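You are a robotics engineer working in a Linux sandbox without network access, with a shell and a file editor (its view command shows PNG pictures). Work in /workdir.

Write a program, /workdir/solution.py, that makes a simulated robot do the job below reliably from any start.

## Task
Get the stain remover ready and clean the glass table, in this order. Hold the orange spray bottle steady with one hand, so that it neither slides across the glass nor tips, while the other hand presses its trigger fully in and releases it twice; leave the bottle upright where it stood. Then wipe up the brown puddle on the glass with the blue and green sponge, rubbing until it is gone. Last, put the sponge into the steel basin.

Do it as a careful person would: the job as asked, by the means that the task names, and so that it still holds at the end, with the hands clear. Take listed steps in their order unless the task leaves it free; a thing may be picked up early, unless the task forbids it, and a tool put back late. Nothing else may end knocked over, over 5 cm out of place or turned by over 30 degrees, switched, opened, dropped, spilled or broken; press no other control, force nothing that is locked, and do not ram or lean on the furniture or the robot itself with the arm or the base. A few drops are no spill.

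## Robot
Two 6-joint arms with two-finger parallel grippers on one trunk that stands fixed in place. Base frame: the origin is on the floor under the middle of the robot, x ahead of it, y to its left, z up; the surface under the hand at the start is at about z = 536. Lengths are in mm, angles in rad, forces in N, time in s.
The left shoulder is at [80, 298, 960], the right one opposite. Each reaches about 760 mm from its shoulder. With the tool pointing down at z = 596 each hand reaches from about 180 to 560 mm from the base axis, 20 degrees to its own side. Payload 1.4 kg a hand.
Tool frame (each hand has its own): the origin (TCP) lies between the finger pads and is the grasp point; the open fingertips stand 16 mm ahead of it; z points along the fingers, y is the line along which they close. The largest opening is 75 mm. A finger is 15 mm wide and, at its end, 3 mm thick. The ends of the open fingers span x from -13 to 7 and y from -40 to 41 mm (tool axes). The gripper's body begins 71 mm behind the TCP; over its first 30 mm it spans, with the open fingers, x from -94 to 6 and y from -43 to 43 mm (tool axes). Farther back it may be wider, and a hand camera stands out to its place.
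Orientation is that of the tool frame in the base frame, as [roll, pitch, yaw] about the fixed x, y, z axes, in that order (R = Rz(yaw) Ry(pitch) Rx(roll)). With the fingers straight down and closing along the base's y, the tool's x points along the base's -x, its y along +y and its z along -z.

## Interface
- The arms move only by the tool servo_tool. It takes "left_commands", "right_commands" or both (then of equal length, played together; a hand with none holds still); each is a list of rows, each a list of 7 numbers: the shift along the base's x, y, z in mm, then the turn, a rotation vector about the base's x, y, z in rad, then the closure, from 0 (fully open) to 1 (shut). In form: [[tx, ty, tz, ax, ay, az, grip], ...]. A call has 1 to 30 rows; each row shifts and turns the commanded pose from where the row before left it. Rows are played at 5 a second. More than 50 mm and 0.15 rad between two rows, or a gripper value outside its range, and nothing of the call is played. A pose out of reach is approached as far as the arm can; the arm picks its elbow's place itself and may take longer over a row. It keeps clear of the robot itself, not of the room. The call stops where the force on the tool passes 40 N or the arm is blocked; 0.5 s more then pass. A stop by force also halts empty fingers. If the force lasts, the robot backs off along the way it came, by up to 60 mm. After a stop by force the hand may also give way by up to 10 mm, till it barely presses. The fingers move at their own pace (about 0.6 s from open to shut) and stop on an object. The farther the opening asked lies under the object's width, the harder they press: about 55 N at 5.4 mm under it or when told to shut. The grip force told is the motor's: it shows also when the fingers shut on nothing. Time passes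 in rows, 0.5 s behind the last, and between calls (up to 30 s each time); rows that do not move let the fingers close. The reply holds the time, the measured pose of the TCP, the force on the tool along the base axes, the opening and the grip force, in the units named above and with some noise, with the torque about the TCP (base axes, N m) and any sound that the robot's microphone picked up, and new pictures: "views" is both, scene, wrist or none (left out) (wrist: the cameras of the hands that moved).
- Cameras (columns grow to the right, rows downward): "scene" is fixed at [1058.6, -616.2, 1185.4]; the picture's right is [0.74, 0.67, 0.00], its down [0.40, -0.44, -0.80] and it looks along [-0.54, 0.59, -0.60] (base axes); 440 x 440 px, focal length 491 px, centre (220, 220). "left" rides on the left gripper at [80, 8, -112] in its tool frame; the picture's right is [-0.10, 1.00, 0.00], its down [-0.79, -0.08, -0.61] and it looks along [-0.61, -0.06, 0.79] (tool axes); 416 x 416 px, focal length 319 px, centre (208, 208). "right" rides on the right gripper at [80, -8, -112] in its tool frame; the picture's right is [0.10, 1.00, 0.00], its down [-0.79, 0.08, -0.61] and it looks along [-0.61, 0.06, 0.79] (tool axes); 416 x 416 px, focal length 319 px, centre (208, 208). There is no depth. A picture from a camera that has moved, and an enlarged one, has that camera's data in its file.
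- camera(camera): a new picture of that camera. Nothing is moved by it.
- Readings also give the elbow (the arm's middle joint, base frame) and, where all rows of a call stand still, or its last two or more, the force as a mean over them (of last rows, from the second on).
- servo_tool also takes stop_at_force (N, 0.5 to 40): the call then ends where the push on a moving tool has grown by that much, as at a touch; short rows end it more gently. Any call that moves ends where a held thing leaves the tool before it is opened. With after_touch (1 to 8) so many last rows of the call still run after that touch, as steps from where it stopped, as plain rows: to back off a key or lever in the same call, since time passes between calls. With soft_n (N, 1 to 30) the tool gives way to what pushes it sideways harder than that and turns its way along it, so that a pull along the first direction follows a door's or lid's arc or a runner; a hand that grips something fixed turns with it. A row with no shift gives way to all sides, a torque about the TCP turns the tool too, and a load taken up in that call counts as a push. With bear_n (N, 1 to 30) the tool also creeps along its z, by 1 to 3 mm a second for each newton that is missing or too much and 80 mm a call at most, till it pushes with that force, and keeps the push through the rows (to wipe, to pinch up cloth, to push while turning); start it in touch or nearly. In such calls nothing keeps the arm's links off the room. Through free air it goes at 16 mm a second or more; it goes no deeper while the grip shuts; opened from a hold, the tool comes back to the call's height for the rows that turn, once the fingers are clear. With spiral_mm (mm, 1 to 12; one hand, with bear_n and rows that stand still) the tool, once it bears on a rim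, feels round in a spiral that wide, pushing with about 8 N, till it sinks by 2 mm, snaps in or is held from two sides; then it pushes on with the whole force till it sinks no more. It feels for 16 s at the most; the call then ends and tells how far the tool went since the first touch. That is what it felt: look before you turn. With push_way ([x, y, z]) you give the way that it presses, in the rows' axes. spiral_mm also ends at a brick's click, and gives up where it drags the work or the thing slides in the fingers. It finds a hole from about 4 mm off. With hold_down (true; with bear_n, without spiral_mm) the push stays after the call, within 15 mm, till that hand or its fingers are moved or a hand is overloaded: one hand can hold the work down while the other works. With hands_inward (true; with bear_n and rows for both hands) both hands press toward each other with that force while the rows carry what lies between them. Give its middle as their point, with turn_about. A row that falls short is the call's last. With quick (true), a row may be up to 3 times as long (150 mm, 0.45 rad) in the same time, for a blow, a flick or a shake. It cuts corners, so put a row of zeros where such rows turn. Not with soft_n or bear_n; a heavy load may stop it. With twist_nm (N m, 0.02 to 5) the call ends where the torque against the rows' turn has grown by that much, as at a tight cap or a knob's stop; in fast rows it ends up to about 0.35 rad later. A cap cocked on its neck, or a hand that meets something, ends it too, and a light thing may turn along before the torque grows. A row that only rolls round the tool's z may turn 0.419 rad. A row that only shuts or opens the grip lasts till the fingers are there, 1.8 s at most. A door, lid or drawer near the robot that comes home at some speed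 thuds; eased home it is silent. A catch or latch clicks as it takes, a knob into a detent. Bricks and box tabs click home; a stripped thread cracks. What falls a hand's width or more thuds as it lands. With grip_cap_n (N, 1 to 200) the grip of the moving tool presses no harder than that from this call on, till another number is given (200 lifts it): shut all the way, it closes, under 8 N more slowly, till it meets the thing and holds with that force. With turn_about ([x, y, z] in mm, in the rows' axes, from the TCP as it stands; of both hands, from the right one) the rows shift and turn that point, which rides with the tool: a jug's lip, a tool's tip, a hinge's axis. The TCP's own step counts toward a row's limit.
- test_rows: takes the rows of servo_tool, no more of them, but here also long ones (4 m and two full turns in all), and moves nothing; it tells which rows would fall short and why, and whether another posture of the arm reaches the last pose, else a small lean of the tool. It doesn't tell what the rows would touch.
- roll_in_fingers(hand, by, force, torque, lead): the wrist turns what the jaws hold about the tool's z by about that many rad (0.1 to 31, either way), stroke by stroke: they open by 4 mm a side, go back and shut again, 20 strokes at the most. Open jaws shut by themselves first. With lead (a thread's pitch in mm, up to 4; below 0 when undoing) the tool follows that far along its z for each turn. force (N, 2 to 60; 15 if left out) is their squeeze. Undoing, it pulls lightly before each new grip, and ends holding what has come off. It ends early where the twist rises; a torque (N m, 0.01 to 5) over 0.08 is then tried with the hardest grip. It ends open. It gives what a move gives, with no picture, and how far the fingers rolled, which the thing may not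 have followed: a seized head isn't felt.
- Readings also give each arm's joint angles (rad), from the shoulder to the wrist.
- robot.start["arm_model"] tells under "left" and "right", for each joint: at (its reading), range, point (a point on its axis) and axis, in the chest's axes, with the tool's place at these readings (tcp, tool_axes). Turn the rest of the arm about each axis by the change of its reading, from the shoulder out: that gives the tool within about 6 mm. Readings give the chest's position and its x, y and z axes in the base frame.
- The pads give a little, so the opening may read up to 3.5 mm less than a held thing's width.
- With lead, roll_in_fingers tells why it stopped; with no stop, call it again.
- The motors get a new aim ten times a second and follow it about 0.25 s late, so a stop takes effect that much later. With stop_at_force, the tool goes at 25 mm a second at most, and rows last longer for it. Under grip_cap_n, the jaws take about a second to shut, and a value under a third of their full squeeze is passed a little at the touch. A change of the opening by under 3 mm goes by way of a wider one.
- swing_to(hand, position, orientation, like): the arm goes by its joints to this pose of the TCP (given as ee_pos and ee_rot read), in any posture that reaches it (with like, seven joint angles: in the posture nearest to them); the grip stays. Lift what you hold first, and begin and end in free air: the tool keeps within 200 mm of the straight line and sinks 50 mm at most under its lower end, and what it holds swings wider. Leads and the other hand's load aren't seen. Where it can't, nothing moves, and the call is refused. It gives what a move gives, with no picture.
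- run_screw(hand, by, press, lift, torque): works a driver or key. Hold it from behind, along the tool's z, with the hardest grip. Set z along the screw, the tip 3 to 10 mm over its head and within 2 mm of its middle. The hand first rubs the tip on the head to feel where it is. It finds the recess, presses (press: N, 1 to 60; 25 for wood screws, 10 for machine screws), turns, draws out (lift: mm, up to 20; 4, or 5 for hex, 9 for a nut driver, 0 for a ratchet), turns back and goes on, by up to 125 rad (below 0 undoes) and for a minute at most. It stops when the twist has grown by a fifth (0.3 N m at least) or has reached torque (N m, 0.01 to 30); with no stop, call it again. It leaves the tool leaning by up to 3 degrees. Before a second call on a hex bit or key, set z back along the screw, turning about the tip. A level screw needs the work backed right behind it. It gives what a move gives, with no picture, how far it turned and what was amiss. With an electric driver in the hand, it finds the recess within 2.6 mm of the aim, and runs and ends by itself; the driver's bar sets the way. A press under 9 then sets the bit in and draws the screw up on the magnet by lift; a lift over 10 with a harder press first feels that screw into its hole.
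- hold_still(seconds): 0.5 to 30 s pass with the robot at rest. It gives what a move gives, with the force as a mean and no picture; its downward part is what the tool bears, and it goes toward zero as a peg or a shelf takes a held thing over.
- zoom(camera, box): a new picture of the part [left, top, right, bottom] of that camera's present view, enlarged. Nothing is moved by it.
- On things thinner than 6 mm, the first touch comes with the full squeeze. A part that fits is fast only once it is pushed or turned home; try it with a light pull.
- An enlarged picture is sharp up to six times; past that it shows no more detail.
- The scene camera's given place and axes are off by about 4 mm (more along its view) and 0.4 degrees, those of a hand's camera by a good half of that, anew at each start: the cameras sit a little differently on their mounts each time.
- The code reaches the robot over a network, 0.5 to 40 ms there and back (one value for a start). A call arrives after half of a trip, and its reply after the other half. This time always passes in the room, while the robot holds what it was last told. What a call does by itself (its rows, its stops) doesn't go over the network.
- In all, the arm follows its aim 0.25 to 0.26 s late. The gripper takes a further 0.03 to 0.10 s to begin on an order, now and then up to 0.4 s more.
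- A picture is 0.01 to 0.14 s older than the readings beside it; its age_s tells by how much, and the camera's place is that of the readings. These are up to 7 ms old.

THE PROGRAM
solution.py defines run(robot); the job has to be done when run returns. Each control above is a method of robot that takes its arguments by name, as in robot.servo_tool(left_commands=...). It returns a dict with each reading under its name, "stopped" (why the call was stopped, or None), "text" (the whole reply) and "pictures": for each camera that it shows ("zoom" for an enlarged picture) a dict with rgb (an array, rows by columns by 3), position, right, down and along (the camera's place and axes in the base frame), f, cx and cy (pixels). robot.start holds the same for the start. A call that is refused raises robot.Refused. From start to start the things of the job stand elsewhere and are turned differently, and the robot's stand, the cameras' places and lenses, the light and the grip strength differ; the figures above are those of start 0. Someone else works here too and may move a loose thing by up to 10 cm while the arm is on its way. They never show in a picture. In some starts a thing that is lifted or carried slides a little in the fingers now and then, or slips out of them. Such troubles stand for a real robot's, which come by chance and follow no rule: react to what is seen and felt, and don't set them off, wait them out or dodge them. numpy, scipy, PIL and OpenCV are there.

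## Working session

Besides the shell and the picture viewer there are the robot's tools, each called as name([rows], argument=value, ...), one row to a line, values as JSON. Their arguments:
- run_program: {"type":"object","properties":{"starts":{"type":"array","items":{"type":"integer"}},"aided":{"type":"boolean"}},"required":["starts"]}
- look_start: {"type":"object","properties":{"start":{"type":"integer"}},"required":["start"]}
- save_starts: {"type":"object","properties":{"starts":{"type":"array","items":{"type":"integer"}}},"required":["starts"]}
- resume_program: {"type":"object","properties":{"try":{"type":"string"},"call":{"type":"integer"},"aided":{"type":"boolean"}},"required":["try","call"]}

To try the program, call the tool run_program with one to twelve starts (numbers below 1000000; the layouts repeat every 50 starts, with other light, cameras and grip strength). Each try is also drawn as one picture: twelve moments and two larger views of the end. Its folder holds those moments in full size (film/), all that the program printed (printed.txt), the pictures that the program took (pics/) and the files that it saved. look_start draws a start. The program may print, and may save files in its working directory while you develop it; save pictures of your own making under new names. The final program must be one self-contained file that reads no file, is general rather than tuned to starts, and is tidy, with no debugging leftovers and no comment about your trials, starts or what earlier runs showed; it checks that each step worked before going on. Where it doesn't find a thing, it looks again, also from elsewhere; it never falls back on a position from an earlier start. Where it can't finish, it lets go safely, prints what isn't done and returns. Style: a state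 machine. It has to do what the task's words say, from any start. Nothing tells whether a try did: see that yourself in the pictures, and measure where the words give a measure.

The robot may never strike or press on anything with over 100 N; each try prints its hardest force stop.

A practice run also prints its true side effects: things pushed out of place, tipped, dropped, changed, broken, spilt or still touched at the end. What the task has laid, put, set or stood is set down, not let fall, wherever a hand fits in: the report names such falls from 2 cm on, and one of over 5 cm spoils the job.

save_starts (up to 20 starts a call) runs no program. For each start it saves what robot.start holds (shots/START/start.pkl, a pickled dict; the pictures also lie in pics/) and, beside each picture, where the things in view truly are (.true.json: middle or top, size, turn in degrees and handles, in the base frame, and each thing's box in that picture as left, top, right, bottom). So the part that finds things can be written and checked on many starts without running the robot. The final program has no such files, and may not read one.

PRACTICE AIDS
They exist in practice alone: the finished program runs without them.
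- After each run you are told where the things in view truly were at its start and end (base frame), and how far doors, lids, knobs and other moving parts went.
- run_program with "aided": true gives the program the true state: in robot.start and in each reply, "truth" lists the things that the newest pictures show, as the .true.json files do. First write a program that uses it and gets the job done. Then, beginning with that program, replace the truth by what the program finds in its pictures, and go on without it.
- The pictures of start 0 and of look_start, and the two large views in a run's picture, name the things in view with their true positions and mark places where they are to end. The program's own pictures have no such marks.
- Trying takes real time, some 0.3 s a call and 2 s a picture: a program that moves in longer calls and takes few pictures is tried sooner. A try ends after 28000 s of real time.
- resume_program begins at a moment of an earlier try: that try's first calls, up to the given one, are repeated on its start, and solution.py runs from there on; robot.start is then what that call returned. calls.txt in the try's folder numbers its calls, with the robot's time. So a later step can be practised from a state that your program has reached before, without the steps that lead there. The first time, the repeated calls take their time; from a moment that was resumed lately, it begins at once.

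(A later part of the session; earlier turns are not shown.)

```bash
cd /workdir; cat src/70_job*
```

```text
# --------------------------------------------------------------------------- the job

class State(enum.Enum):
    SURVEY = "finding the things"
    AIM = "bringing both hands to the bottle"
    HOLD = "taking hold of the bottle"
    PINCH = "reaching for the trigger"
    PUMP = "working the trigger"
    RELEASE = "letting go of the bottle"
    FIND_PUDDLE = "finding the puddle"
    PICK = "picking up the sponge"
    WIPE = "wiping"
    HAND_OVER = "setting the sponge down for the other hand"
    INSPECT = "looking for remains"
    STOW = "putting the sponge into the basin"
    VERIFY = "checking the result"
    DONE = "done"


class Job:
    """Each state checks its own work and names the next. After a setback the hands let go and survey anew."""

    PRESSES, MOST_WIPES, MOST_VISITS, MOST_SETBACKS = 2, 5, 20, 5

    def __init__(self, robot):
        self.rig = Rig(robot)
        self.scout = Scout(self.rig)
        self.retreats, self.attempts = {}, {}
        self.holder = self.presser = self.hold = self.pinch = self.bottle_seen = None
        self.carrier = self.picked_at = self.region = self.stains = None
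        self.presses = self.wipes = 0
        self.bottle_stayed, self.rubbed, self.stowed = True, False, False

    def run(self):
        steps = {State.SURVEY: self.survey, State.AIM: self.aim, State.HOLD: self.take_hold,
                 State.PINCH: self.reach_trigger, State.PUMP: self.pump, State.RELEASE: self.release,
                 State.FIND_PUDDLE: self.find_puddle, State.PICK: self.pick, State.WIPE: self.wipe,
                 State.HAND_OVER: self.hand_over, State.INSPECT: self.inspect, State.STOW: self.stow,
                 State.VERIFY: self.verify}
        state, visits, setbacks = State.SURVEY, collections.Counter(), collections.Counter()
        while state is not State.DONE and visits[state] < self.MOST_VISITS and setbacks[state] < self.MOST_SETBACKS:
            visits[state] += 1
            try:
                state = steps[state]()
            except Setback as setback:
                print(f"Setback while {state.value}: {setback}")
                setbacks[state] += 1
                self.recover()
                state = State.SURVEY
        self.let_go()
        self.report()

    def recover(self):
        """Notes the grasps that were tried, so that others come first next time, and takes the hands away."""
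        for hand in [*self.attempts]:
            hand.tried.append(self.attempts.pop(hand))
        with contextlib.suppress(Setback):
            self.scout.glance()
        self.let_go()

    def report(self):
        aims = {"the trigger is not pressed twice": self.presses == self.PRESSES,
                "the bottle has not stayed in its place": self.bottle_stayed,
                "the puddle is not gone": self.stains is not None and not len(self.stains),
                "the sponge is not in the basin": self.stowed}
        missed = [text for text, met in aims.items() if not met]
        print("Not done: " + "; ".join(missed) + "." if missed else "The job is done.")

    # ---- moves that several states share

    def come_near(self, hand, thing, grasp, spared=()):
        """Brings the hand to where it sees the whole thing, clear of the spared balls, and corrects it by that.

        Tells whether the thing has kept its place; if the scene camera shows it elsewhere, that place is noted.
        """
        tool, obstacles = thing.place @ grasp.tool, self.scout.obstacles()
        self.attempts[hand] = tool
        crowd = np.vstack([obstacles, self.rig.other(hand).balls(), *spared])
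        ways = reachable(hand, viewpoints(hand, thing, tool), pose(), 0, OPEN, crowd, least_room=0.03, least_gap=4)
        hand.travel_to_first([way.grasp.tool for way in ways], obstacles)
        sighted = self.scout.sight_again(thing)
        if sighted and thing.offset(sighted.place) > 15:
            thing.place = sighted.place
            return False
        seen = hand.recognise(thing.shape, thing.place)
        if not sighted:
            self.check_place(hand, thing, seen, 35)
        hand.correct(seen, thing.place)
        return True

    def come_before(self, hand, tool):
        self.attempts[hand] = tool
        hand.travel(backed(tool, 55), self.scout.obstacles())

    def home_in(self, hand, thing, grasp, standoffs, leeway, tolerance=1.0):
        """Steers the open hand onto the grasp by its camera, and gives the place at which it sees the thing."""
        tool = thing.place @ grasp.tool
        self.come_before(hand, tool)
        self.retreats[hand] = -55 * tool[:3, 2]
        seen = hand.recognise(thing.shape, thing.place)
        self.check_place(hand, thing, seen, 18)
        for standoff in standoffs:
            hand.glide(backed(seen @ grasp.tool, standoff), 8, tolerance=1.0 + 0.02 * standoff)
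            seen = hand.recognise(thing.shape, seen, roughly=False)
        return hand.settle(thing.shape, seen, grasp.tool, leeway, tolerance)

    def set_down(self, hand, tool):
        """Lowers the sponge till it bears at this tool pose, opens the hand and lifts that clear."""
        shape, grasp = hand.load.shape, hand.load.grasp
        hand.glide(raised(tool, 10))
        hand.glide(raised(tool, -4), 4, touching=True)
        self.scout.sponge = Thing(shape, tool @ np.linalg.inv(grasp))
        self.back_off(hand)
        self.scout.park(hand)

    def back_off(self, hand):
        """Opens the hand and draws it back from what it is at."""
        hand.load = None
        if hand in self.retreats:
            retreat = self.retreats.pop(hand)
            hand.rest()
            hand.set_jaws(OPEN)
            hand.withdraw(retreat)

    def let_go(self):
        """Sets down what is held and takes the hands away, the one that came last first; parks the upper first."""
        for hand in [*reversed(self.retreats)]:
            with contextlib.suppress(Setback):
                if hand.load and hand.holds():
                    hand.withdraw(20 * UP)
                    hand.travel(raised(self.picked_at, LIFT), self.scout.obstacles())
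                    self.set_down(hand, self.picked_at)
            with contextlib.suppress(Setback):
                if hand.load and hand.holds():
                    hand.glide(raised(hand.tool, self.picked_at[2, 3] - hand.tool[2, 3]), 4, touching=True)
            with contextlib.suppress(Setback):
                self.back_off(hand)
        for hand in 2 * sorted(self.rig.hands, key=lambda hand: -apply(hand.tool, Arm.WRIST)[2]):
            with contextlib.suppress(Setback):
                self.scout.park(hand)

    def check_place(self, hand, thing, seen, leeway):
        """Checks that the hand sees the thing near its place; with each attempt the arm itself may be farther off."""
        if thing.offset(levelled(seen, hand.tool[:3, 3])) > leeway + 4 * len(hand.tried):
            raise Setback("the thing has been moved")

    def check_grip(self, hand):
        if not hand.holds():
            raise Setback(f"the sponge is not in the {hand.name} hand")

    # ---- states

    def survey(self):
        for hand in self.rig.hands:
            self.scout.park(hand)
        self.scout.find_bottle()
        self.scout.find_basin()
        self.scout.find_sponge()
        if self.presses < self.PRESSES:
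            return State.AIM
        return State.FIND_PUDDLE if self.region is None else State.INSPECT if self.rubbed else State.PICK

    def plan_pumping(self, holder, presser):
        return plan_pumping(holder, presser, self.scout.bottle.place, self.scout.obstacles(but=self.scout.bottle))

    def check_roles(self, options):
        if not options and self.plan_pumping(self.presser, self.holder):
            raise Setback("the hands have to change roles")

    def aim(self):
        """Shares out the work and brings both hands near, the pressing one first, since the other may bar its way."""
        self.let_go()
        bottle = self.scout.bottle
        plans = [(*hands, *plan) for hands in itertools.permutations(self.rig.hands)
                 for plan in self.plan_pumping(*hands)]
        if not plans:
            raise Setback("the hands do not both reach the bottle")
        self.holder, self.presser, self.hold, self.pinch, _ = max(plans, key=last)
        way_in = (bottle.place @ self.hold.grasp.tool)[:3, 2]
        approach = [self.hold.balls - [*back * way_in, 0] for back in (0, 35, 70)]
        for hand, grasp, spared in ((self.presser, self.pinch, approach), (self.holder, self.hold.grasp, [])):
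            if not self.come_near(hand, bottle, grasp, spared):
                return State.AIM
        return State.HOLD

    def take_hold(self):
        """Refines the plan for the arms as they truly lie, grips the spray head and presses the bottle down."""
        hand, bottle, waiting = self.holder, self.scout.bottle, self.presser.balls()
        plans = self.plan_pumping(hand, self.presser)
        self.check_roles(plans)
        plans = [(hold, pinch, score - 3 * angle(hold.grasp.tool, self.hold.grasp.tool) -
                  3 * angle(pinch.tool, self.pinch.tool))
                 for hold, pinch, score in plans if gaps(hold.balls, waiting).min() > 10]
        self.hold, self.pinch, _ = max(plans, key=last, default=(self.hold, self.pinch, 0))
        hand.correct(self.home_in(hand, bottle, self.hold.grasp, (40,), HOLD_LEEWAY), bottle.place)
        hand.rest()
        hand.set_jaws(0, force=50)
        self.check_hold()
        hand.bear_down(bottle.middle, 12)
        del self.attempts[hand]
        return State.PINCH

    def check_hold(self):
        if abs(self.holder.opening - HEAD_WIDTH) > 4 or self.holder.squeeze < 10:
            raise Setback("the bottle is not held by its head")

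    def choose_pinch(self):
        """The best pinch for the arms as they truly lie, which the pressing hand's camera tells anew."""
        hand, bottle = self.presser, self.scout.bottle
        hand.correct(hand.recognise(BOTTLE, bottle.place), bottle.place)
        hold = replace(self.hold, balls=self.holder.balls(), read=self.holder.arm.balls(self.holder.q, HEAD_WIDTH))
        options = teamed(hold, pinches_beside(hand, bottle.place, self.scout.obstacles(but=bottle)))
        self.check_roles(options)
        options.sort(key=lambda option: 3 * angle(option[0].tool, self.pinch.tool) - last(option))
        return next((pinch for pinch, _ in options[:20] if hand.can_enter(bottle.place @ pinch.tool)), self.pinch)

    def reach_trigger(self):
        """Puts the fingers round trigger and neck. The wrist's play differs by posture, so it chooses twice."""
        hand, bottle = self.presser, self.scout.bottle
        self.pinch = self.choose_pinch()
        self.come_before(hand, bottle.place @ self.pinch.tool)
        self.pinch = self.choose_pinch()
        self.bottle_seen = self.home_in(hand, bottle, self.pinch, (40, 22), PINCH_LEEWAY)
        return State.PUMP

    def work_trigger(self, widths, spans):
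        """Takes the fingers through these widths, and the hand along as the spans over neck and trigger ask.

        The hand is aimed a little high, since the slanting trigger pushes it down.
        """
        hand, pinch = self.presser, self.pinch
        tools = [shifted(pinch.tool, (span - pinch.released) / 2 * pinch.across + 1.5 * UP) for span in spans]
        hand.follow([hand.joints_for(self.bottle_seen @ tool) for tool in tools],
                    [closure_for(width) for width in widths], touching=True, lead=0.9, grip_cap_n=28)

    def squeeze_trigger(self):
        """Shuts the fingers in steps of over 3 mm, since the jaws reach a nearer width by way of a wider one.

        They squeeze hard only if they stop early, since that makes them slide down the trigger.
        """
        hand, pinch = self.presser, self.pinch
        hand.set_jaws(pinch.released + 6)
        widths = np.append(np.arange(pinch.released + 1, 34, -5), 30)
        self.work_trigger(widths, np.clip(widths + 1.5, pinch.pressed - 1, pinch.released))
        if hand.opening > pinch.pressed + 0.5:
            hand.set_jaws(30, force=55)

    def ease_trigger(self):
        """Opens the fingers with the hand ahead of them, or the trigger's spring would push the bottle along.

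        They pause at the released width, at which the rear finger still keeps the neck in its place.
        """
        pinch = self.pinch
        travel = (pinch.released - pinch.pressed) * np.array([1, 2, 3, 3, 3, 3, 3]) / 3
        spans = np.minimum(pinch.pressed + travel + 4.5, pinch.released + 2)
        self.work_trigger([30, 30, *self.presser.opening + travel, OPEN],
                          [pinch.pressed + 1, pinch.pressed + 1, *spans, spans[-1]])

    def pump(self):
        hand, pinch = self.presser, self.pinch
        self.check_hold()
        self.squeeze_trigger()
        if hand.opening < 33:
            hand.rest()
            hand.withdraw(self.retreats.pop(hand))
            hand.set_jaws(OPEN)
            raise Setback("the fingers have slipped past the trigger")
        fully_in = hand.squeeze > 18 and hand.opening < pinch.pressed + 3
        self.presses += fully_in
        self.ease_trigger()
        if not fully_in:
            raise Setback("the trigger did not go fully in")
        if hand.opening < pinch.released + 4:
            raise Setback("the trigger is not released")
        if self.presses == self.PRESSES:
            return State.RELEASE
        seen = hand.recognise(BOTTLE, self.bottle_seen, roughly=False)
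        self.bottle_seen = hand.settle(BOTTLE, seen, pinch.tool, PINCH_LEEWAY)
        return State.PUMP

    def release(self):
        self.let_go()
        before, self.bottle_stayed = self.scout.bottle, False
        self.scout.find_bottle()
        self.bottle_stayed = before.offset(self.scout.bottle.place) < 20
        return State.FIND_PUDDLE

    def find_puddle(self):
        self.region, self.stains = self.scout.find_puddle()
        return State.PICK

    def plan_wipe(self, hand, load, points):
        margin = max(24 - 4 * self.wipes, 10)
        return plan_wipe(hand, load, points, self.scout.obstacles(but=self.scout.sponge), margin)

    def plan_stowing(self, hand, load):
        return plan_stowing(hand, load, self.scout.basin, self.scout.obstacles(but=self.scout.sponge))

    def pick(self):
        sponge, obstacles = self.scout.sponge, self.scout.obstacles(but=self.scout.sponge)
        if len(self.stains) and self.wipes < self.MOST_WIPES:
            then, depths, use = State.WIPE, [DEEP], functools.partial(self.plan_wipe, points=self.stains[::4])
        else:
            then, depths, use = State.STOW, [DEEP, SHALLOW], self.plan_stowing
        plan = plan_pick(self.rig.hands, sponge, obstacles, depths, use)
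        if not plan:
            self.wipes += then is State.WIPE
            then, plan = State.HAND_OVER, plan_pick(self.rig.hands, sponge, obstacles, [DEEP], lambda *_: [0])
        if not plan:
            if not len(self.stains) and self.scout.sponge_is_in_basin():
                return State.VERIFY
            raise Setback("no hand reaches the sponge")
        hand, grasp, _ = plan
        self.scout.park(self.rig.other(hand))
        if not self.come_near(hand, sponge, grasp) or hand.room(sponge.place @ grasp.tool) < 0.03:
            return State.PICK
        seen = self.home_in(hand, sponge, grasp, (35,), SPONGE_LEEWAY, SPONGE_TOLERANCE)
        hand.rest()
        hand.level_on(seen)
        self.carrier, self.picked_at, self.retreats[hand] = hand, hand.tool, 70 * UP
        hand.set_jaws(held_width(sponge.shape), force=18)
        hand.load, self.scout.sponge = grasp.load, None
        hand.withdraw(LIFT * UP)
        self.check_grip(hand)
        return then

    def wipe(self):
        hand, points = self.carrier, self.stains
        self.scout.glance()
        depth = min(7 + 3 * self.wipes, 14)
        for _ in range(3):
            plan = self.plan_wipe(hand, hand.load, points) if len(points) else None
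            if not plan or not plan[1].any():
                break
            tools, covered, _ = plan
            hand.travel(raised(tools[0], LIFT), self.scout.obstacles())
            hand.glide(raised(tools[0], 8))
            hand.glide(raised(tools[0], -depth), 4, touching=True)
            hand.follow([hand.joints_for(aim) for aim in pressed_down(hand.arm, tools, depth)], touching=True)
            hand.glide(raised(tools[-1], LIFT))
            self.check_grip(hand)
            points = points[~covered]
        self.wipes, self.rubbed = self.wipes + 1, True
        return State.HAND_OVER

    def hand_over(self):
        giver, scout = self.carrier, self.scout
        taker, obstacles = self.rig.other(giver), scout.obstacles()
        takings = list(sponge_grasps(giver.load.shape, leans=[0]))
        takings = [replace(grasp, merit=grasp.merit + last(plan)) for grasp in takings
                   if (plan := self.plan_stowing(taker, grasp.load))] or takings
        wet = Stains.GRID[self.region]
        ground = np.vstack([wet, apply(scout.basin.place, ring(0, 60, 60)), scout.bottle.place[:3, 3],
                            self.picked_at[:3, 3]])
        places = plan_handover(giver, taker, takings, ground, wet, obstacles)
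        above = giver.travel_to_first([raised(place @ giver.load.grasp, LIFT) for place in places], obstacles)
        self.check_grip(giver)
        self.set_down(giver, raised(above, -LIFT))
        scout.find_sponge()
        return State.INSPECT

    def inspect(self):
        self.stains, self.rubbed = self.scout.find_remains(self.region), False
        return State.PICK

    def stow(self):
        hand, scout = self.carrier, self.scout
        basin = scout.basin
        plan = self.plan_stowing(hand, hand.load)
        if not plan:
            raise Setback(f"the {hand.name} hand does not reach into the basin")
        hand.travel(raised(plan[0], OVER_RIM), scout.obstacles())
        self.check_grip(hand)
        scout.glance()
        if distance(scout.basin.place, basin.place) > 15:
            return State.STOW
        self.retreats[hand] = OVER_RIM * UP
        self.set_down(hand, plan[0])
        return State.VERIFY

    def verify(self):
        self.scout.glance()
        self.stowed = self.scout.sponge_is_in_basin()
        if not self.stowed:
            raise Setback("the sponge does not show in the basin")
        return State.DONE


def run(robot):
    Job(robot).run()
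```

```bash
cd /workdir; cat runs/080_start902/log.txt | sed -n '150,400p' | grep -v "fit \|rim " | cut -c1-260
```

```text
    left 38.0 7.0 shift[-1.4 22.8 -1.5] twist[ 1.  -1.   2.1]
[236] t=199 wipe
     wipe plan 1958 covered 1.0 rows 168
FAULT drop at [452.9 413.8 614.5]
    B[603.0, 60.0, 648.0] 175.0 0 left 42.0 0.1 shift[-1.4 22.8 -1.5] twist[ 1.  -1.   2.1]
Setback while wiping: the held thing left the tool (faked)
[260] t=226 survey
     lookout for 41 points
     [271] see right orange [0.86, 0.86] c0.81 d[ -0.4  -2.1 -10.7] r[-1.5  1.3 -0.9] rel[-197.3  -19.4  303.7] sh[  5.9  13.4 -11.8] tw[-4.1  1.2 -0.2]
     lookout for 19 points
     [277] see left orange [0.85, 0.85] c0.87 d[ 2.9 -3.2  5.1] r[-1.1 -1.  -0.8] rel[-274.3  -22.8  298.2] sh[-1.4 22.8 -1.5] tw[ 1.  -1.   2.1]
    bottle [594.   77.1] err[-0.7 16.4] 0d basin [ 568. -206.] err[-2.  9.] 0d sponge [822.7  98.1] err[ 369.7 -292.9] -83d B[603.0, 60.0, 648.0] 175.0 0
[280] t=242 pick
    left 74.7 0.0 shift[-2.  19.5 -1.9] twist[ 2.1 -0.   2.8]
Setback while picking up the sponge: no hand reaches the sponge
[283] t=242 survey
    bottle [594.   77.1] err[-0.7 16.4] 0d basin [ 568. -206.] err[-2.  9.] 0d sponge [451.3 413.8] err[-1.7 22.8] -0d B[603.0, 60.0, 648.0] 175.0 0
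[291] t=242 pick
     [298] see left blue-green [0.98, 0.98] c0.95 d[-0.4  3.7  0.4] r[ 0.4 -0.7  1.1] rel[-18.9   1.7 112.2] sh[-2.  19.5 -1.9] tw[ 2.1 -0.   2.8]
     home left [-4.  0. 21.] z [0.0, 0.0, -1.0]  room0.66 gap371
     [301] see left blue-green [0.98, 0.98] c0.96 d[-0.4  0.1 -0.5] r[ 0.5 -0.  -0.1] rel[-5.6  1.2 75.8] sh[-0.8 16.6 -2.1] tw[1.7 0.7 1.7]
     [303] see left blue-green [0.98] c0.96 d[-0.2 -2.2 -0.4] r[ 0.1 -0.  -0.3] rel[-1.1 -0.  56.1] sh[-0.8 16.6 -2.1] tw[1.7 0.7 1.7]
     [305] see left blue-green [0.98] c0.96 d[ 0.1 -1.1  0.1] r[-0.2 -0.2 -0. ] rel[-2.2  1.2 21.1] sh[-0.8 16.6 -2.1] tw[1.7 0.7 1.7]
     miss [-1.8  1.2 -0.1] [0.3 0.2 0. ]
    left 37.4 9.4 shift[-0.8 16.6 -1.2] twist[1.4 0.9 1.7]
[308] t=264 wipe
     wipe plan 1958 covered 1.0 rows 180
   ! text 316 servo_tool left hand out of reach, approached as far as the arm can: row 3 (row 3: the arm would meet the robot's body; short by 11.0 mm and 0.0 rad)
   ! text 317 servo_tool left hand out of reach, approached as far as the arm can: row 1 (row 1: the arm would meet the robot's body; short by 22.0 mm and 0.0 rad)
    B[603.0, 60.0, 648.0] 175.0 0 left 37.7 10.2 shift[-0.8 16.6 -1.2] twist[1.4 0.9 1.7]
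Setback while wiping: the left arm fell short
     held sponge: believed [451.9 410.7 595.4] true [454.0, 389.0, 593.0]
     set down at [450.4 412.9 552.7] tip 0 gap 416
[332] t=290 survey
    bottle [594.   77.1] err[-0.7 16.4] 0d basin [ 568. -206.] err[-2.  9.] 0d sponge [450.6 410.4] err[-1.4 22.4] 0d B[603.0, 60.0, 648.0] 175.0 0
[340] t=290 pick
     [347] see left blue-green [0.98, 0.98] c0.95 d[-1.  -2.3 -0.1] r[ 0.7  0.6 -0.3] rel[-60.    1.8 128.5] sh[-0.8 16.6 -1.2] tw[1.4 0.9 1.7]
     home left [-5.5  0.  22.4] z [0.34, 0.0, -0.94]  room0.77 gap350
     [350] see left blue-green [0.98, 0.98] c0.96 d[-0.7  0.8  0.3] r[-0.5  0.2 -0.1] rel[-26.3   0.2  73.4] sh[-0.8 20.1 -0.6] tw[0.7 0.3 1.9]
     [352] see left blue-green [0.98] c0.97 d[-0.3  0.1 -0.2] r[-0.1  0.   0. ] rel[-17.3   1.   55.2] sh[-0.8 20.1 -0.6] tw[0.7 0.3 1.9]
     [354] see left blue-green [0.98] c0.96 d[-0.2 -0.2  0.1] r[ 0.  -0.1 -0.1] rel[-4.8  1.1 22.9] sh[-0.8 20.1 -0.6] tw[0.7 0.3 1.9]
     miss [-0.8  1.1 -0.3] [ 0.3  0.4 -0.1]
   ! call 357 stopped in row 3 (left hand): the held thing left the tool; the commanded pose is now the measured one
    left 38.4 7.7 shift[-0.8 20.1 -1. ] twist[1.3 0.2 1.9]
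[358] t=313 wipe
     wipe plan 1958 covered 1.0 rows 180
   ! text 362 test_rows left hand would fall short: row 16, 17, 18, 19, 20 (row 16: the arm would meet the robot's body; short by 7.0 mm and 0.0 rad; no clear posture reaches the last pose from here; it does with the tool turned by [-0.227, 0.1
   ! text 363 test_rows left hand would fall short: row 17, 18, 19, 20, 21 (row 17: the arm would meet the robot's body; short by 7.0 mm and 0.0 rad; no clear posture reaches the last pose from here; it does with the tool turned by [-0.227, 0.1
   ! text 364 test_rows left hand would fall short: row 15, 16, 17 (row 15: the arm would meet the robot's body; short by 8.0 mm and 0.017 rad; no clear posture reaches the last pose from here; it does with the tool turned by [-0.227, 0.14, 0.0
   ! text 365 test_rows left hand would fall short: row 15, 16, 17, 18 (row 15: the arm would meet the robot's body; short by 8.0 mm and 0.017 rad; no clear posture reaches the last pose from here; it does with the tool turned by [-0.227, 0.14,
   ! text 366 test_rows left hand would fall short: row 15, 16, 17 (row 15: the arm would meet the robot's body; short by 4.0 mm and 0.0 rad; no clear posture reaches the last pose from here; it does with the tool turned by [-0.227, 0.14, 0.0] 
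   ! text 367 test_rows left hand would fall short: row 16, 17, 18 (row 16: the arm would meet the robot's body; short by 6.0 mm and 0.0 rad; no clear posture reaches the last pose from here; it does with the tool turned by [-0.227, 0.14, 0.0] 
    B[603.0, 60.0, 648.0] 175.0 0 left 38.4 7.7 shift[-0.8 20.1 -1. ] twist[1.3 0.2 1.9]
Setback while wiping: the left arm has no free route
     held sponge: believed [449.4 412.4 598.2] true [452.0, 389.0, 595.0]
     set down at [448.8 411.6 552.8] tip 0 gap 377
[382] t=328 survey
    bottle [594.   77.1] err[-0.7 16.4] 0d basin [ 568. -206.] err[-2.  9.] 0d sponge [450.2 411. ] err[-1.8 22. ] 0d B[603.0, 60.0, 648.0] 175.0 0
[390] t=328 pick
     [397] see left blue-green [0.97, 0.97] c0.94 d[ 0.4 -3.5 -2.9] r[-0.2  0.4 -0.1] rel[-20.1   0.4 141.3] sh[-0.8 20.1 -1. ] tw[1.3 0.2 1.9]
     home left [ 2.   0.  21.7] z [0.34, 0.0, -0.94]  room0.19 gap315
     [400] see left blue-green [0.97, 0.97] c0.95 d[0.2 1.7 1.2] r[ 1.6 -0.   0.3] rel[-16.6  -1.   74.1] sh[-1.9 23.   1.8] tw[ 1.5 -0.1  2. ]
     [402] see left blue-green [0.98] c0.95 d[-0.  -0.6  0.4] r[ 0.2 -0.  -0.1] rel[-9.8 -0.1 54.3] sh[-1.9 23.   1.8] tw[ 1.5 -0.1  2. ]
     [404] see left blue-green [0.98] c0.95 d[-0.   0.4 -0.4] r[ 0.1 -0.2  0.1] rel[ 0.9 -0.8 22.4] sh[-1.9 23.   1.8] tw[ 1.5 -0.1  2. ]
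     miss [-0.8  0.8 -0.9] [-0.3  0.1  0.1]
    left 37.5 10.9 shift[-1.9 23.   0.7] twist[-0.3  0.1  2. ]
[407] t=351 wipe
     wipe plan 1958 covered 1.0 rows 180
   ! call 418 stopped in row 16 (left hand): the held thing left the tool; the commanded pose is now the measured one
   ! call 419 stopped in row 30 (left hand): the held thing left the tool; the commanded pose is now the measured one
   ! call 420 stopped in row 4 (left hand): the held thing left the tool; the commanded pose is now the measured one
   ! call 421 stopped in row 4 (left hand): the held thing left the tool; the commanded pose is now the measured one
    B[603.0, 60.0, 648.0] 175.0 0 left 38.4 10.0 shift[-1.9 23.   0.7] twist[-0.3  0.1  2. ]
Setback while wiping: the left arm stopped in row 4 (left hand): the held thing left the tool; the commanded pose is now the measured one
     held sponge: believed [458.5 401.6 594.5] true [460.0, 382.0, 592.0]
     set down at [451.1 410.7 553. ] tip 0 gap 381
[436] t=413 survey
    bottle [594.   77.1] err[-0.7 16.4] 0d basin [ 568. -206.] err[-2.  9.] 0d sponge [455.7 408.1] err[-2.3 22.1] 0d B[603.0, 60.0, 648.0] 175.0 0
[444] t=413 pick
     [451] see left blue-green [0.98, 0.98] c0.95 d[-0.5  2.6  1.9] r[-1.  -0.5  0.4] rel[-20.3   1.3 110. ] sh[-1.9 23.   0.7] tw[-0.3  0.1  2. ]
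     home left [-4.  0. 21.] z [0.0, 0.0, -1.0]  room0.66 gap370
     [454] see left blue-green [0.98, 0.98] c0.96 d[-0.1  1.3 -0.4] r[-0.4 -0.2 -0.1] rel[-8.1  1.8 75.5] sh[-0.6 18.8 -1.5] tw[0.7 0.6 1.6]
     [456] see left blue-green [0.98] c0.96 d[-0.3 -0.2  0.5] r[-0.  -0.1 -0.1] rel[-3.2 -1.1 55.8] sh[-0.6 18.8 -1.5] tw[0.7 0.6 1.6]
     [458] see left blue-green [0.98] c0.96 d[-0.4 -1.2 -0.1] r[-0.3 -0.  -0.1] rel[-2.9  0.1 21.7] sh[-0.6 18.8 -1.5] tw[0.7 0.6 1.6]
     miss [-1.1  0.1 -0.7] [0.5 0.2 0.2]
    left 37.7 9.0 shift[-0.6 18.8 -1.6] twist[1.5 0.9 1.6]
     held sponge: believed [457.  409.5 597.7] true [459.0, 386.0, 595.0]
     set down at [455.2 409.2 553.1] tip 1 gap 411
Not done: the puddle is not gone; the sponge is not in the basin.
```

```bash
cd /workdir; cat src/50_motion.py src/62_sponge.py
```

```text
# --------------------------------------------------------------------------- moving

class Setback(Exception):
    """A step did not work out; it may be tried again."""


@dataclass
class Load:
    """What a hand holds, and the tool's pose in that thing's frame."""

    shape: Shape
    grasp: np.ndarray

    @property
    def balls(self):
        return placed(np.linalg.inv(self.grasp), self.shape.balls)


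class Hand:
    """Drives one arm and its camera.

    The joints stick, so each is aimed past its goal by its slack. The tool lies off its reading by `twist` and
    `shift`, as the camera last measured them; all poses given to a hand or told by it have that error taken out.
    """

    FINEST_STEP = np.array([1.2, 1.2, 2.0, 2.5, 3.0, 6.0]) / 1000

    def __init__(self, rig, name):
        self.rig, self.name = rig, name
        self.arm = Arm(rig.robot.start, name)
        self.command, self.closure = self.reported, 0.0
        self.twist, self.shift = np.eye(3), np.zeros(3)
        self.load, self.tried = None, []
        self.camera = Camera(rig.robot.start["pictures"][name])
        self.mount = np.linalg.inv(self.reported) @ self.camera.place
        self.mount_errors = [(np.zeros(3), 0.01)]

    @property
    def reported(self):
        reading = self.rig.reading
        return pose(Rotation.from_euler("xyz", reading[self.name + "_ee_rot"]).as_matrix(),
                    reading[self.name + "_ee_pos"])

    @property
    def tool(self):
        return self.truly(self.reported)

    @property
    def q(self):
        return self.arm.solve(self.reported)[0]

    @property
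    def opening(self):
        return self.rig.reading[self.name + "_opening"]

    @property
    def squeeze(self):
        return self.rig.reading[self.name + "_grip_force"]

    @property
    def cargo(self):
        return None if self.load is None else self.load.balls

    def holds(self):
        """Whether the fingers press on the load. They may ease off it for a moment, so a no is read again."""
        for _ in range(4):
            if self.squeeze > 2 and self.opening > held_width(self.load.shape) - 6:
                return True
            self.rig.call("hold_still", seconds=0.5)
        return False

    def balls(self, q=None):
        """Balls over the arm as it truly lies when it reads these joint angles, or its present ones."""
        tool = self.tool if q is None else self.truly(self.arm.tool(q))
        return self.arm.balls(self.arm.solve(tool)[0], self.opening, self.cargo)

    def truly(self, read):
        return pose(self.twist @ read[:3, :3], read[:3, 3] + self.shift)

    def as_read(self, tool):
        return pose(self.twist.T @ tool[:3, :3], tool[:3, 3] - self.shift)

    def room(self, tool):
        return self.arm.solve(self.as_read(tool))[1]

    def rows(self, aims, closures):
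        """The robot's arguments for going on from the commanded pose through these poses."""
        rows = [[*(aim - begin)[:3, 3], *turn_between(begin, aim), closure]
                for begin, aim, closure in zip([self.command, *aims], aims, closures)]
        return {self.name + "_commands": np.round(rows, 6).tolist()}

    def in_short_steps(self, steps):
        """These (pose, closure) steps from the commanded pose on, each split till it fits into a row."""
        for (begin, _), (aim, closure) in itertools.pairwise([(self.command, None), *steps]):
            count = int(max(distance(begin, aim) / 48, angle(begin, aim) / 0.145)) + 1
            yield from ((between(begin, aim, k / count), closure) for k in range(1, count + 1))

    def short_of(self, aim, shift, rotation):
        """The pose that lies so many mm and rad from the aim toward where the hand is."""
        moved = between(aim, self.reported, shift / max(distance(aim, self.reported), shift, 0.1))
        turned = between(aim, self.reported, rotation / max(angle(aim, self.reported), rotation, 0.001))
        return pose(turned[:3, :3], moved[:3, 3])

    def play(self, aims, closures, **options):
        """Commands these tool poses, as the robot reads them, one a row.

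        The robot ends a call at a row that falls short, and keeps the nearest pose as its command. It also stops where
        a held thing has only eased off a pad for a moment. Unless the hand is stuck, the move then goes on.
        """
        steps, retries = [*zip(aims, closures)], 25
        while steps := [*self.in_short_steps(steps)]:
            reply = self.rig.call("servo_tool", **self.rows(*zip(*steps[:30])), **options)
            stop = reply["stopped"]
            eased = re.search(r"row (\d+).*left the tool", stop or "")
            short = re.search(r"out of reach.*?row (\d+).*?short by ([\d.]+) mm and ([\d.]+) rad", reply["text"])
            played = int((eased or short)[1]) if eased or short else min(len(steps), 30)
            aim, self.closure = steps[played - 1]
            self.command = self.reported if stop else aim
            if short and not stop:
                self.command = self.short_of(aim, float(short[2]), float(short[3]))
            if eased and retries and angle(self.reported, aim) < 0.35 and (self.load is None or self.holds()):
                played, retries = played - 1, retries - 1
            elif stop or distance(self.command, aim) > 20:
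                raise Setback(f"the {self.name} arm {stop or 'fell short'}")
            steps = steps[played:]

    def follow(self, path, closures=None, touching=False, lead=1.0, **options):
        """Takes the arm through these joint angles, one set a row, each aimed `lead` times its slack ahead.

        In free air, where the joints come to rest tells what the robot truly holds as its commanded pose.
        """
        goal, way, aims = self.q, np.zeros(6), []
        for q in path:
            moves = np.abs(q - goal) > self.FINEST_STEP
            goal, way, slack = np.where(moves, q, goal), np.where(moves, np.sign(q - goal), way), self.arm.slack(q)
            aims.append(np.clip(goal + lead * way * slack, self.arm.low, self.arm.high))
        self.play([self.arm.tool(aim) for aim in aims], closures or [self.closure] * len(aims), **options)
        if not touching:
            held = self.q + np.where(way != 0, way * slack, np.clip(aims[-1] - self.q, -slack, slack))
            self.command = between(self.command, self.arm.tool(held), 0.3)

    def joints_for(self, tool):
        q = self.arm.nearest(self.as_read(tool))
        if q is None:
            raise Setback(f"the {self.name} arm does not reach there")
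        return q

    def glide(self, goal, step=10.0, tolerance=None, touching=False):
        """Moves in a straight line and, with a tolerance (mm), corrects till it is there."""
        begin = self.tool
        count = int(max(distance(begin, goal) / step, angle(begin, goal) / 0.1)) + 1
        path = [self.joints_for(between(begin, goal, k / count)) for k in range(1, count + 1)]
        self.follow(path, touching=touching)
        aim = self.arm.tool(path[-1])
        for attempt in range(6 if tolerance else 0):
            if max(distance(self.reported, aim), 60 * angle(self.reported, aim)) < tolerance + 0.35 * attempt:
                break
            self.follow(path[-1:], lead=0.9)

    def withdraw(self, offset):
        """Moves straight by the offset, or by as much of it as the arm reaches."""
        for share in (1.0, 0.7, 0.4):
            if self.arm.nearest(shifted(self.reported, share * offset)) is not None:
                self.glide(shifted(self.tool, share * offset))
                return

    def can_follow(self, path):
        """Whether the robot, which keeps clear of itself, takes the arm along these joint angles."""
        aims = [self.arm.tool(q) for q in path[::-(len(path) // 30 + 1)][::-1]]
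        return "short" not in self.rig.call("test_rows", **self.rows(aims, [self.closure] * len(aims)))["text"]

    def can_enter(self, tool):
        """Whether the arm can come onto this tool pose along its fingers."""
        path = [self.arm.nearest(self.as_read(backed(tool, back))) for back in (40, 20, 0)]
        return all(q is not None for q in path) and self.can_follow(path)

    def route(self, goal, obstacles):
        """Joint angles in small steps that lead to the goal past the obstacles, or None."""
        try:
            end = self.joints_for(goal)
        except Setback:
            return None
        paths = plan_routes(self.arm, self.q, end, lambda q: clearances(self.balls(q), obstacles))
        return next(filter(self.can_follow, itertools.islice(paths, 6)), None)

    def travel_to_first(self, goals, obstacles):
        """Moves to the first of these goals that has a route clear of the obstacles and the other arm, and gives it."""
        obstacles = np.vstack([obstacles, self.rig.other(self).balls()])
        for goal in goals[:15]:
            path = self.route(goal, obstacles)
            if path:
                self.follow(path[1:-3:2] + path[-3:])
                return goal
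        raise Setback(f"the {self.name} arm has no free route")

    def travel(self, goal, obstacles):
        self.travel_to_first([goal], obstacles)

    def rest(self):
        """Aims each joint where it is, so that no earlier push lasts and its friction holds it either way."""
        position, orientation, joints = (self.rig.reading[self.name + part]
                                         for part in ("_ee_pos", "_ee_rot", "_joint angles"))
        try:
            self.rig.call("swing_to", hand=self.name, position=position, orientation=orientation, like=joints)
            self.command = pose(Rotation.from_euler("xyz", orientation).as_matrix(), position)
        except Setback:
            self.play([self.reported], [self.closure])

    def bear_down(self, point, force):
        """Presses what the fingers hold onto the table, over this point, till the hand is moved again.

        It presses less where the command would lie so far off that the robot takes the arm for blocked.
        """
        begin = self.q
        give = self.arm.bearing(begin, point - self.shift, force) - begin
        give *= min(1.0, 80 / distance(self.arm.tool(begin + give), self.reported))
        aims = [self.arm.tool(begin + share * give) for share in (0.3, 0.6, 1, 1)]
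        with contextlib.suppress(Setback):
            self.play(aims, [self.closure] * len(aims))

    def set_jaws(self, opening, force=None):
        options, rows = ({}, 3) if force is None else ({"grip_cap_n": force}, 7)
        self.play([self.command] * rows, [closure_for(opening)] * rows, **options)

    def check_mount(self, picture):
        """Notes how far the open fingers show from where the camera's stated place puts them."""
        view, tool = View(picture), self.reported
        view.seen[int(view.project(apply(tool, (7, 0, -22)))[1]):] = 0
        spread = np.array([3, 3, 3, 0.001, 0.001, 0.001])
        place, found = fit_shape(fingers_shape(self.opening), view, tool, spread, (10, 6, 4, 3))
        self.mount_errors.append((apply(np.linalg.inv(tool), place[:3, 3]), found ** 4))

    def eye_at(self, tool):
        errors, weights = zip(*self.mount_errors)
        return tool @ shifted(self.mount, -np.average(errors, 0, weights))

    def look(self):
        picture = self.rig.picture("camera", camera=self.name)
        if self.opening > OPEN - 3 and len(self.mount_errors) < 6:
            self.check_mount(picture)
        gripper = picture["rgb"][-70:-5, 60:-60]
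        view = View(picture, colour_cast(gripper))
        view.place = self.eye_at(self.tool)
        view.hide(self.tool, hand_solids(self.opening), 0.02)
        view.hide_balls(self.rig.other(self).balls())
        if self.load:
            view.hide(self.tool @ np.linalg.inv(self.load.grasp), self.load.shape.solids, 0.04)
        return view

    def facing(self, tool, point, share):
        """The tool pose turned by this share of what brings the point into the free middle of the hand's picture."""
        eye = self.eye_at(tool)
        return swung(tool, eye[:3, 3], eye[:3, :3] @ (0, -0.18, 1), point - eye[:3, 3], share)

    def recognise(self, shape, guess, view=None, roughly=True):
        """The place at which the hand sees a thing, of which it has a rough or a close guess."""
        view, fits = view or self.look(), []
        if not roughly:
            fits += [fit_shape(shape, view, guess, np.array([3, 3, 3, 0.02, 0.02, 0.02]), (28, *REACHES))]
        if roughly or last(fits[0]) < 0.6:
            fits += [fit_shape(shape, view, start, np.array([12, 12, 12, 0.06, 0.06, 0.08]))
                     for start in (guess, slide_onto(shape, view, guess, 70))]
        place, score = max(fits, key=last)
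        if score < (0.55 if roughly else 0.5):
            raise Setback(f"the {self.name} hand does not see the {shape.tint} thing where it was")
        return place

    def settle(self, shape, seen, grasp, leeway, tolerance=1.0):
        """Moves the hand till it is within the leeway (mm along its axes) of its grasp on the thing it sees."""
        first = seen
        for share in (0.5, 0.5, 0.65, 0.8, 1.0, 1.3):
            miss = apply(np.linalg.inv(seen @ grasp), self.tool[:3, 3])
            if (np.abs(miss) < share * np.array(leeway)).all():
                return seen
            self.glide(seen @ grasp, 8, tolerance)
            seen = self.recognise(shape, seen, roughly=False)
            if np.hypot(*(apply(seen, shape.middle) - apply(first, shape.middle))[:2]) > 8:
                raise Setback(f"the {self.name} hand pushes the {shape.tint} thing along")
        raise Setback(f"the {self.name} hand stays {np.linalg.norm(miss):.0f} mm off its grasp")

    def correct(self, seen, place):
        """Takes the hand to lie so that a thing which shows at `seen` is at `place`."""
        tool = place @ np.linalg.inv(seen) @ self.tool
        self.twist, self.shift = tool[:3, :3] @ self.reported[:3, :3].T, tool[:3, 3] - self.reported[:3, 3]

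    def level_on(self, seen):
        """Corrects the hand's lean and height by a thing that stands on the table, and gives the thing's place."""
        place = levelled(seen, self.tool[:3, 3])
        self.correct(seen, place)
        return place


def closure_for(opening):
    return float(np.clip(1 - opening / OPEN, 0, 1))


class Rig:
    """The robot with its newest readings."""

    def __init__(self, robot):
        self.robot = robot
        self.reading = dict(robot.start)
        self.camera = View(robot.start["pictures"]["scene"])
        self.cast = colour_cast(self.camera.sample(self.camera.colour, self.camera.project(WORK_AREA)))
        self.left, self.right = Hand(self, "left"), Hand(self, "right")
        self.hands = (self.left, self.right)

    def other(self, hand):
        return self.right if hand is self.left else self.left

    def call(self, control, **arguments):
        try:
            reply = getattr(self.robot, control)(**arguments)
        except self.robot.Refused as refusal:
            raise Setback(f"{control} was refused: {refusal}") from refusal
        self.reading.update(reply)
        return reply

    def picture(self, control, **arguments):
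        return next(iter(self.call(control, **arguments)["pictures"].values()))

    def look(self, around=None, radius=0.0):
        """The scene camera's view, or its part within the radius of a point, without what the arms hide."""
        if around is None:
            picture = self.picture("camera", camera="scene")
        else:
            half = np.clip(radius * self.camera.focal / self.camera.depth(around), 30, self.camera.size.min() / 2)
            middle = np.clip(self.camera.project(around), half, self.camera.size - half)
            picture = self.picture("zoom", camera="scene", box=[*(middle - half).tolist(), *(middle + half).tolist()])
        view = View(picture, self.cast, fixed=True)
        for hand in self.hands:
            view.hide_balls(hand.balls() + [0, 0, 0, 6])
        return view


# --------------------------------------------------------------------------- plans for the sponge

SPONGE_STANDOFF, LIFT, OVER_RIM = 45.0, 45.0, BASIN_HEIGHT + 35.0
SPONGE_LEEWAY, SPONGE_TOLERANCE = (9.0, 6.0, 4.0), 3.5
DEEP, SHALLOW = 27.0, 19.0


@dataclass
class Squeeze(Grasp):
    """A grasp on the sponge, and its load once that has settled between the pads; one kind gives one load."""

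    load: Load
    kind: tuple


def sponge_grasps(shape, depths=(DEEP,), leans=(0, -8, 8, -15, 15)):
    """Grasps from above across the sponge's width. For more reach they tilt, lean or lie off its middle."""
    tips = np.array(list(itertools.product((-5, 7), (-40, 40), [16])))
    for flip, tilt, back, depth, lean in itertools.product((1, -1), range(-40, 21, 10), (-18, 0, 20), depths, leans):
        upright = turn(np.radians(flip * tilt) * Y) @ tool_axes(-UP, -flip * X)
        axes = turn(np.radians(lean) * X) @ upright
        x, y, _ = axes @ (4, 0, -5) - flip * back * X
        z = shape.size[2] - depth - (tips @ axes.T)[:, 2].min()
        yield Squeeze(pose(axes, (x, y, z)), -abs(tilt) / 12 - abs(lean) / 2 - abs(back) / 12 - (DEEP - depth) / 3,
                      Load(shape, pose(upright, (x, 0, z))), (tilt, back, depth))


def held_width(shape):
    """The opening at which the fingers hold the soft sponge without crushing it."""
    return 0.585 * shape.size[1]


def zigzag(low, high):
    """Strokes to and fro along y, lane by lane, that take the sponge over this rectangle."""
    inset = min(15.0, (high[0] - low[0]) / 2)
    lanes = np.linspace(low[0] + inset, high[0] - inset, int((high[0] - low[0] - 2 * inset) / 30) + 2)
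    stroke = np.linspace(low[1] - 15, high[1] + 15, int((high[1] - low[1] + 30) / 12) + 2)
    return np.array([(x, y, 0) for x in lanes for y in (*stroke, *stroke[::-1])])


def kept_clear(shifts, balls, obstacles, margin):
    """The shifts of these balls, each drawn toward the freest spot near them till it keeps the margin; or None."""
    contacts = (obstacles[None] - balls[:, None] * (1, 1, 1, -1)).reshape(-1, 4)
    contacts = contacts[np.linalg.norm(contacts[:, :3], axis=1) - contacts[:, 3] < 180]

    def room(points):
        return (cdist(points, contacts[:, :3]) - contacts[:, 3]).min(1, initial=np.inf)

    spots = np.vstack([shifts, shifts.mean(0) + ring(0, 60, 60)])
    anchor = spots[room(spots).argmax()]
    steps = anchor + np.linspace(0, 1, 51)[:, None, None] * (shifts - anchor)
    free = np.logical_and.accumulate([room(step) > margin for step in steps]).sum(0)
    return steps[free - 1, np.arange(len(shifts))] if free.all() else None


def rubbing(shape, track, points):
    """How well the sponge rubs each point along this track in its own axes, from 0 to 1; its edge counts little."""
    inside = (shape.size / 2 - np.abs(points[:, None] - track[1:]))[..., :2].min(2)
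    return np.minimum(ramp(inside, 6, 20) @ np.linalg.norm(np.diff(track, axis=0), axis=1) / 50, 1)


def plan_wipe(hand, load, points, obstacles, margin):
    """Tool poses that rub the sponge over these points, which of the points they cover, and a score; or None."""
    plans = []
    for yaw in np.radians(range(0, 360, 15)):
        frame = standing(*points.mean(0)[:2], yaw)
        tool = frame @ load.grasp
        if hand.room(tool) < 0.1:
            continue
        q, local = hand.arm.solve(tool)[0], apply(np.linalg.inv(frame), points)
        balls = hand.arm.balls(q, held_width(load.shape), load.balls - [0, 0, 0, 14])
        shifts = kept_clear(zigzag(local.min(0), local.max(0)) @ frame[:3, :3].T, balls, obstacles, margin)
        if shifts is None:
            continue
        tools = [shifted(tool, shift) for shift in shifts]
        if all(hand.room(raised(tool, height)) > 0.03 for tool in tools[::3] for height in (-15, LIFT)):
            rubbed = rubbing(load.shape, shifts @ frame[:3, :3], local)
            plans.append((tools, rubbed > 0.5, 300 * rubbed.mean() - abs(q[5])))
    return max(plans, key=last, default=None)


def pressed_down(arm, tools, depth):
    """The aims that bear on the table along these tool poses. Strokes away from the shoulder dig in, so they ease."""
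    for before, tool in itertools.pairwise(tools):
        outward = (before - tool)[:3, 3] @ arm.inward(tool) / max(distance(before, tool), 1)
        yield raised(tool, np.interp(outward, (0.3, 0.9), (0, 11)) - depth)


def plan_stowing(hand, load, basin, obstacles):
    """The tool pose that lays the load into the basin, and a score; or None.

    For more reach the load may touch down on one end, or else be let go just over the floor.
    """
    inward = hand.arm.inward(basin.place)
    facing = np.arctan2(inward[1], inward[0]) - heading(load.grasp)
    ways = []
    for yaw, tip in itertools.product((0, -0.2, 0.2), np.radians(range(-45, 21, 5))):
        axes = turn(tip * np.cross(inward, UP)) @ turn((facing + yaw) * UP)
        lowest = (np.vstack(load.shape.solids) @ axes.T)[:, 2].min()
        for offset, height in itertools.product(range(-12, 61, 12), (0, 10, 20)):
            place = pose(axes, offset * inward + (BASIN_FLOOR - lowest + height) * UP)
            if gaps(placed(place, load.shape.balls), BASIN.balls).min() > 0:
                fall = apply(place, load.shape.middle)[2] - load.shape.middle[2] - BASIN_FLOOR
                ways.append(Grasp(place @ load.grasp, -abs(offset) / 25 - (fall / 7) ** 2 - height / 3))
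    options = [(basin.place @ way.grasp.tool, way.score + 0.2 * min(gaps(way.balls, basin.balls).min(), 30))
               for way in reachable(hand, ways, basin.place, 0, OPEN, obstacles, ample_room=0.13)]
    return max((option for option in options if hand.room(raised(option[0], OVER_RIM)) > 0.03),
               key=last, default=None)


def pickings(hand, grasps, sponge, obstacles):
    """The options among these grasps on the sponge, best first. Nothing should hide it from the hand's camera."""
    options = reachable(hand, grasps, sponge.place, SPONGE_STANDOFF, OPEN, obstacles, ample_room=0.18)
    corners, screens = apply(sponge.place, sponge.shape.solids[0][2::5]), obstacles + [0, 0, 0, 10]
    for option in options:
        tools = (backed(sponge.place @ option.grasp.tool, back) for back in (0, SPONGE_STANDOFF))
        option.score -= 12 * sum(1 - unblocked(hand.eye_at(tool)[:3, 3], corners, screens).mean() for tool in tools)
    return sorted(options, key=lambda option: -option.score)


def plan_pick(hands, sponge, obstacles, depths, plan_use):
    """The hand and grasp that best serve a use, which `plan_use(hand, load)` plans and scores; or None."""
    options = []
    for hand in hands:
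        kinds = {}
        for option in pickings(hand, sponge_grasps(sponge.shape, depths), sponge, obstacles):
            kinds.setdefault(option.grasp.kind, option)
        for option in kinds.values():
            use = plan_use(hand, option.grasp.load)
            if use:
                options.append((hand, option.grasp, option.score + last(use)))
    return max(options, key=last, default=None)


def plan_handover(giver, taker, takings, ground, keep_off, obstacles):
    """Places of the sponge, best first, at which the giver can set it down and the taker has one of its takings.

    They lie within the hull of the `ground` points and, if that can be done, away from the `keep_off` points.
    """
    walls = ConvexHull(ground[:, :2]).equations
    spots = level_grid(TABLE_Z, 25.0).reshape(-1, 3)
    spots = spots[(spots[:, :2] @ walls[:, :2].T + walls[:, 2]).max(1) < 0]
    spots = spots[np.max([np.linalg.norm((spots - hand.arm.root)[:, :2], axis=1) for hand in (giver, taker)], 0) < 600]
    options = []
    for spot, yaw in itertools.product(spots, np.radians(range(0, 360, 20))):
        place = standing(*spot[:2], yaw)
        giving = reachable(giver, [Grasp(giver.load.grasp, 0)], place, LIFT, OPEN, obstacles)
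        sponge = Thing(giver.load.shape, place)
        if giving and gaps(sponge.balls, obstacles).min() > 30:
            taking = pickings(taker, takings, sponge, obstacles)
            if taking:
                apart = np.linalg.norm(keep_off - spot, axis=1).min()
                options.append((place, giving[0].score + taking[0].score + min(apart, 70) / 8))
    return [place for place, _ in sorted(options, key=last, reverse=True)]
```

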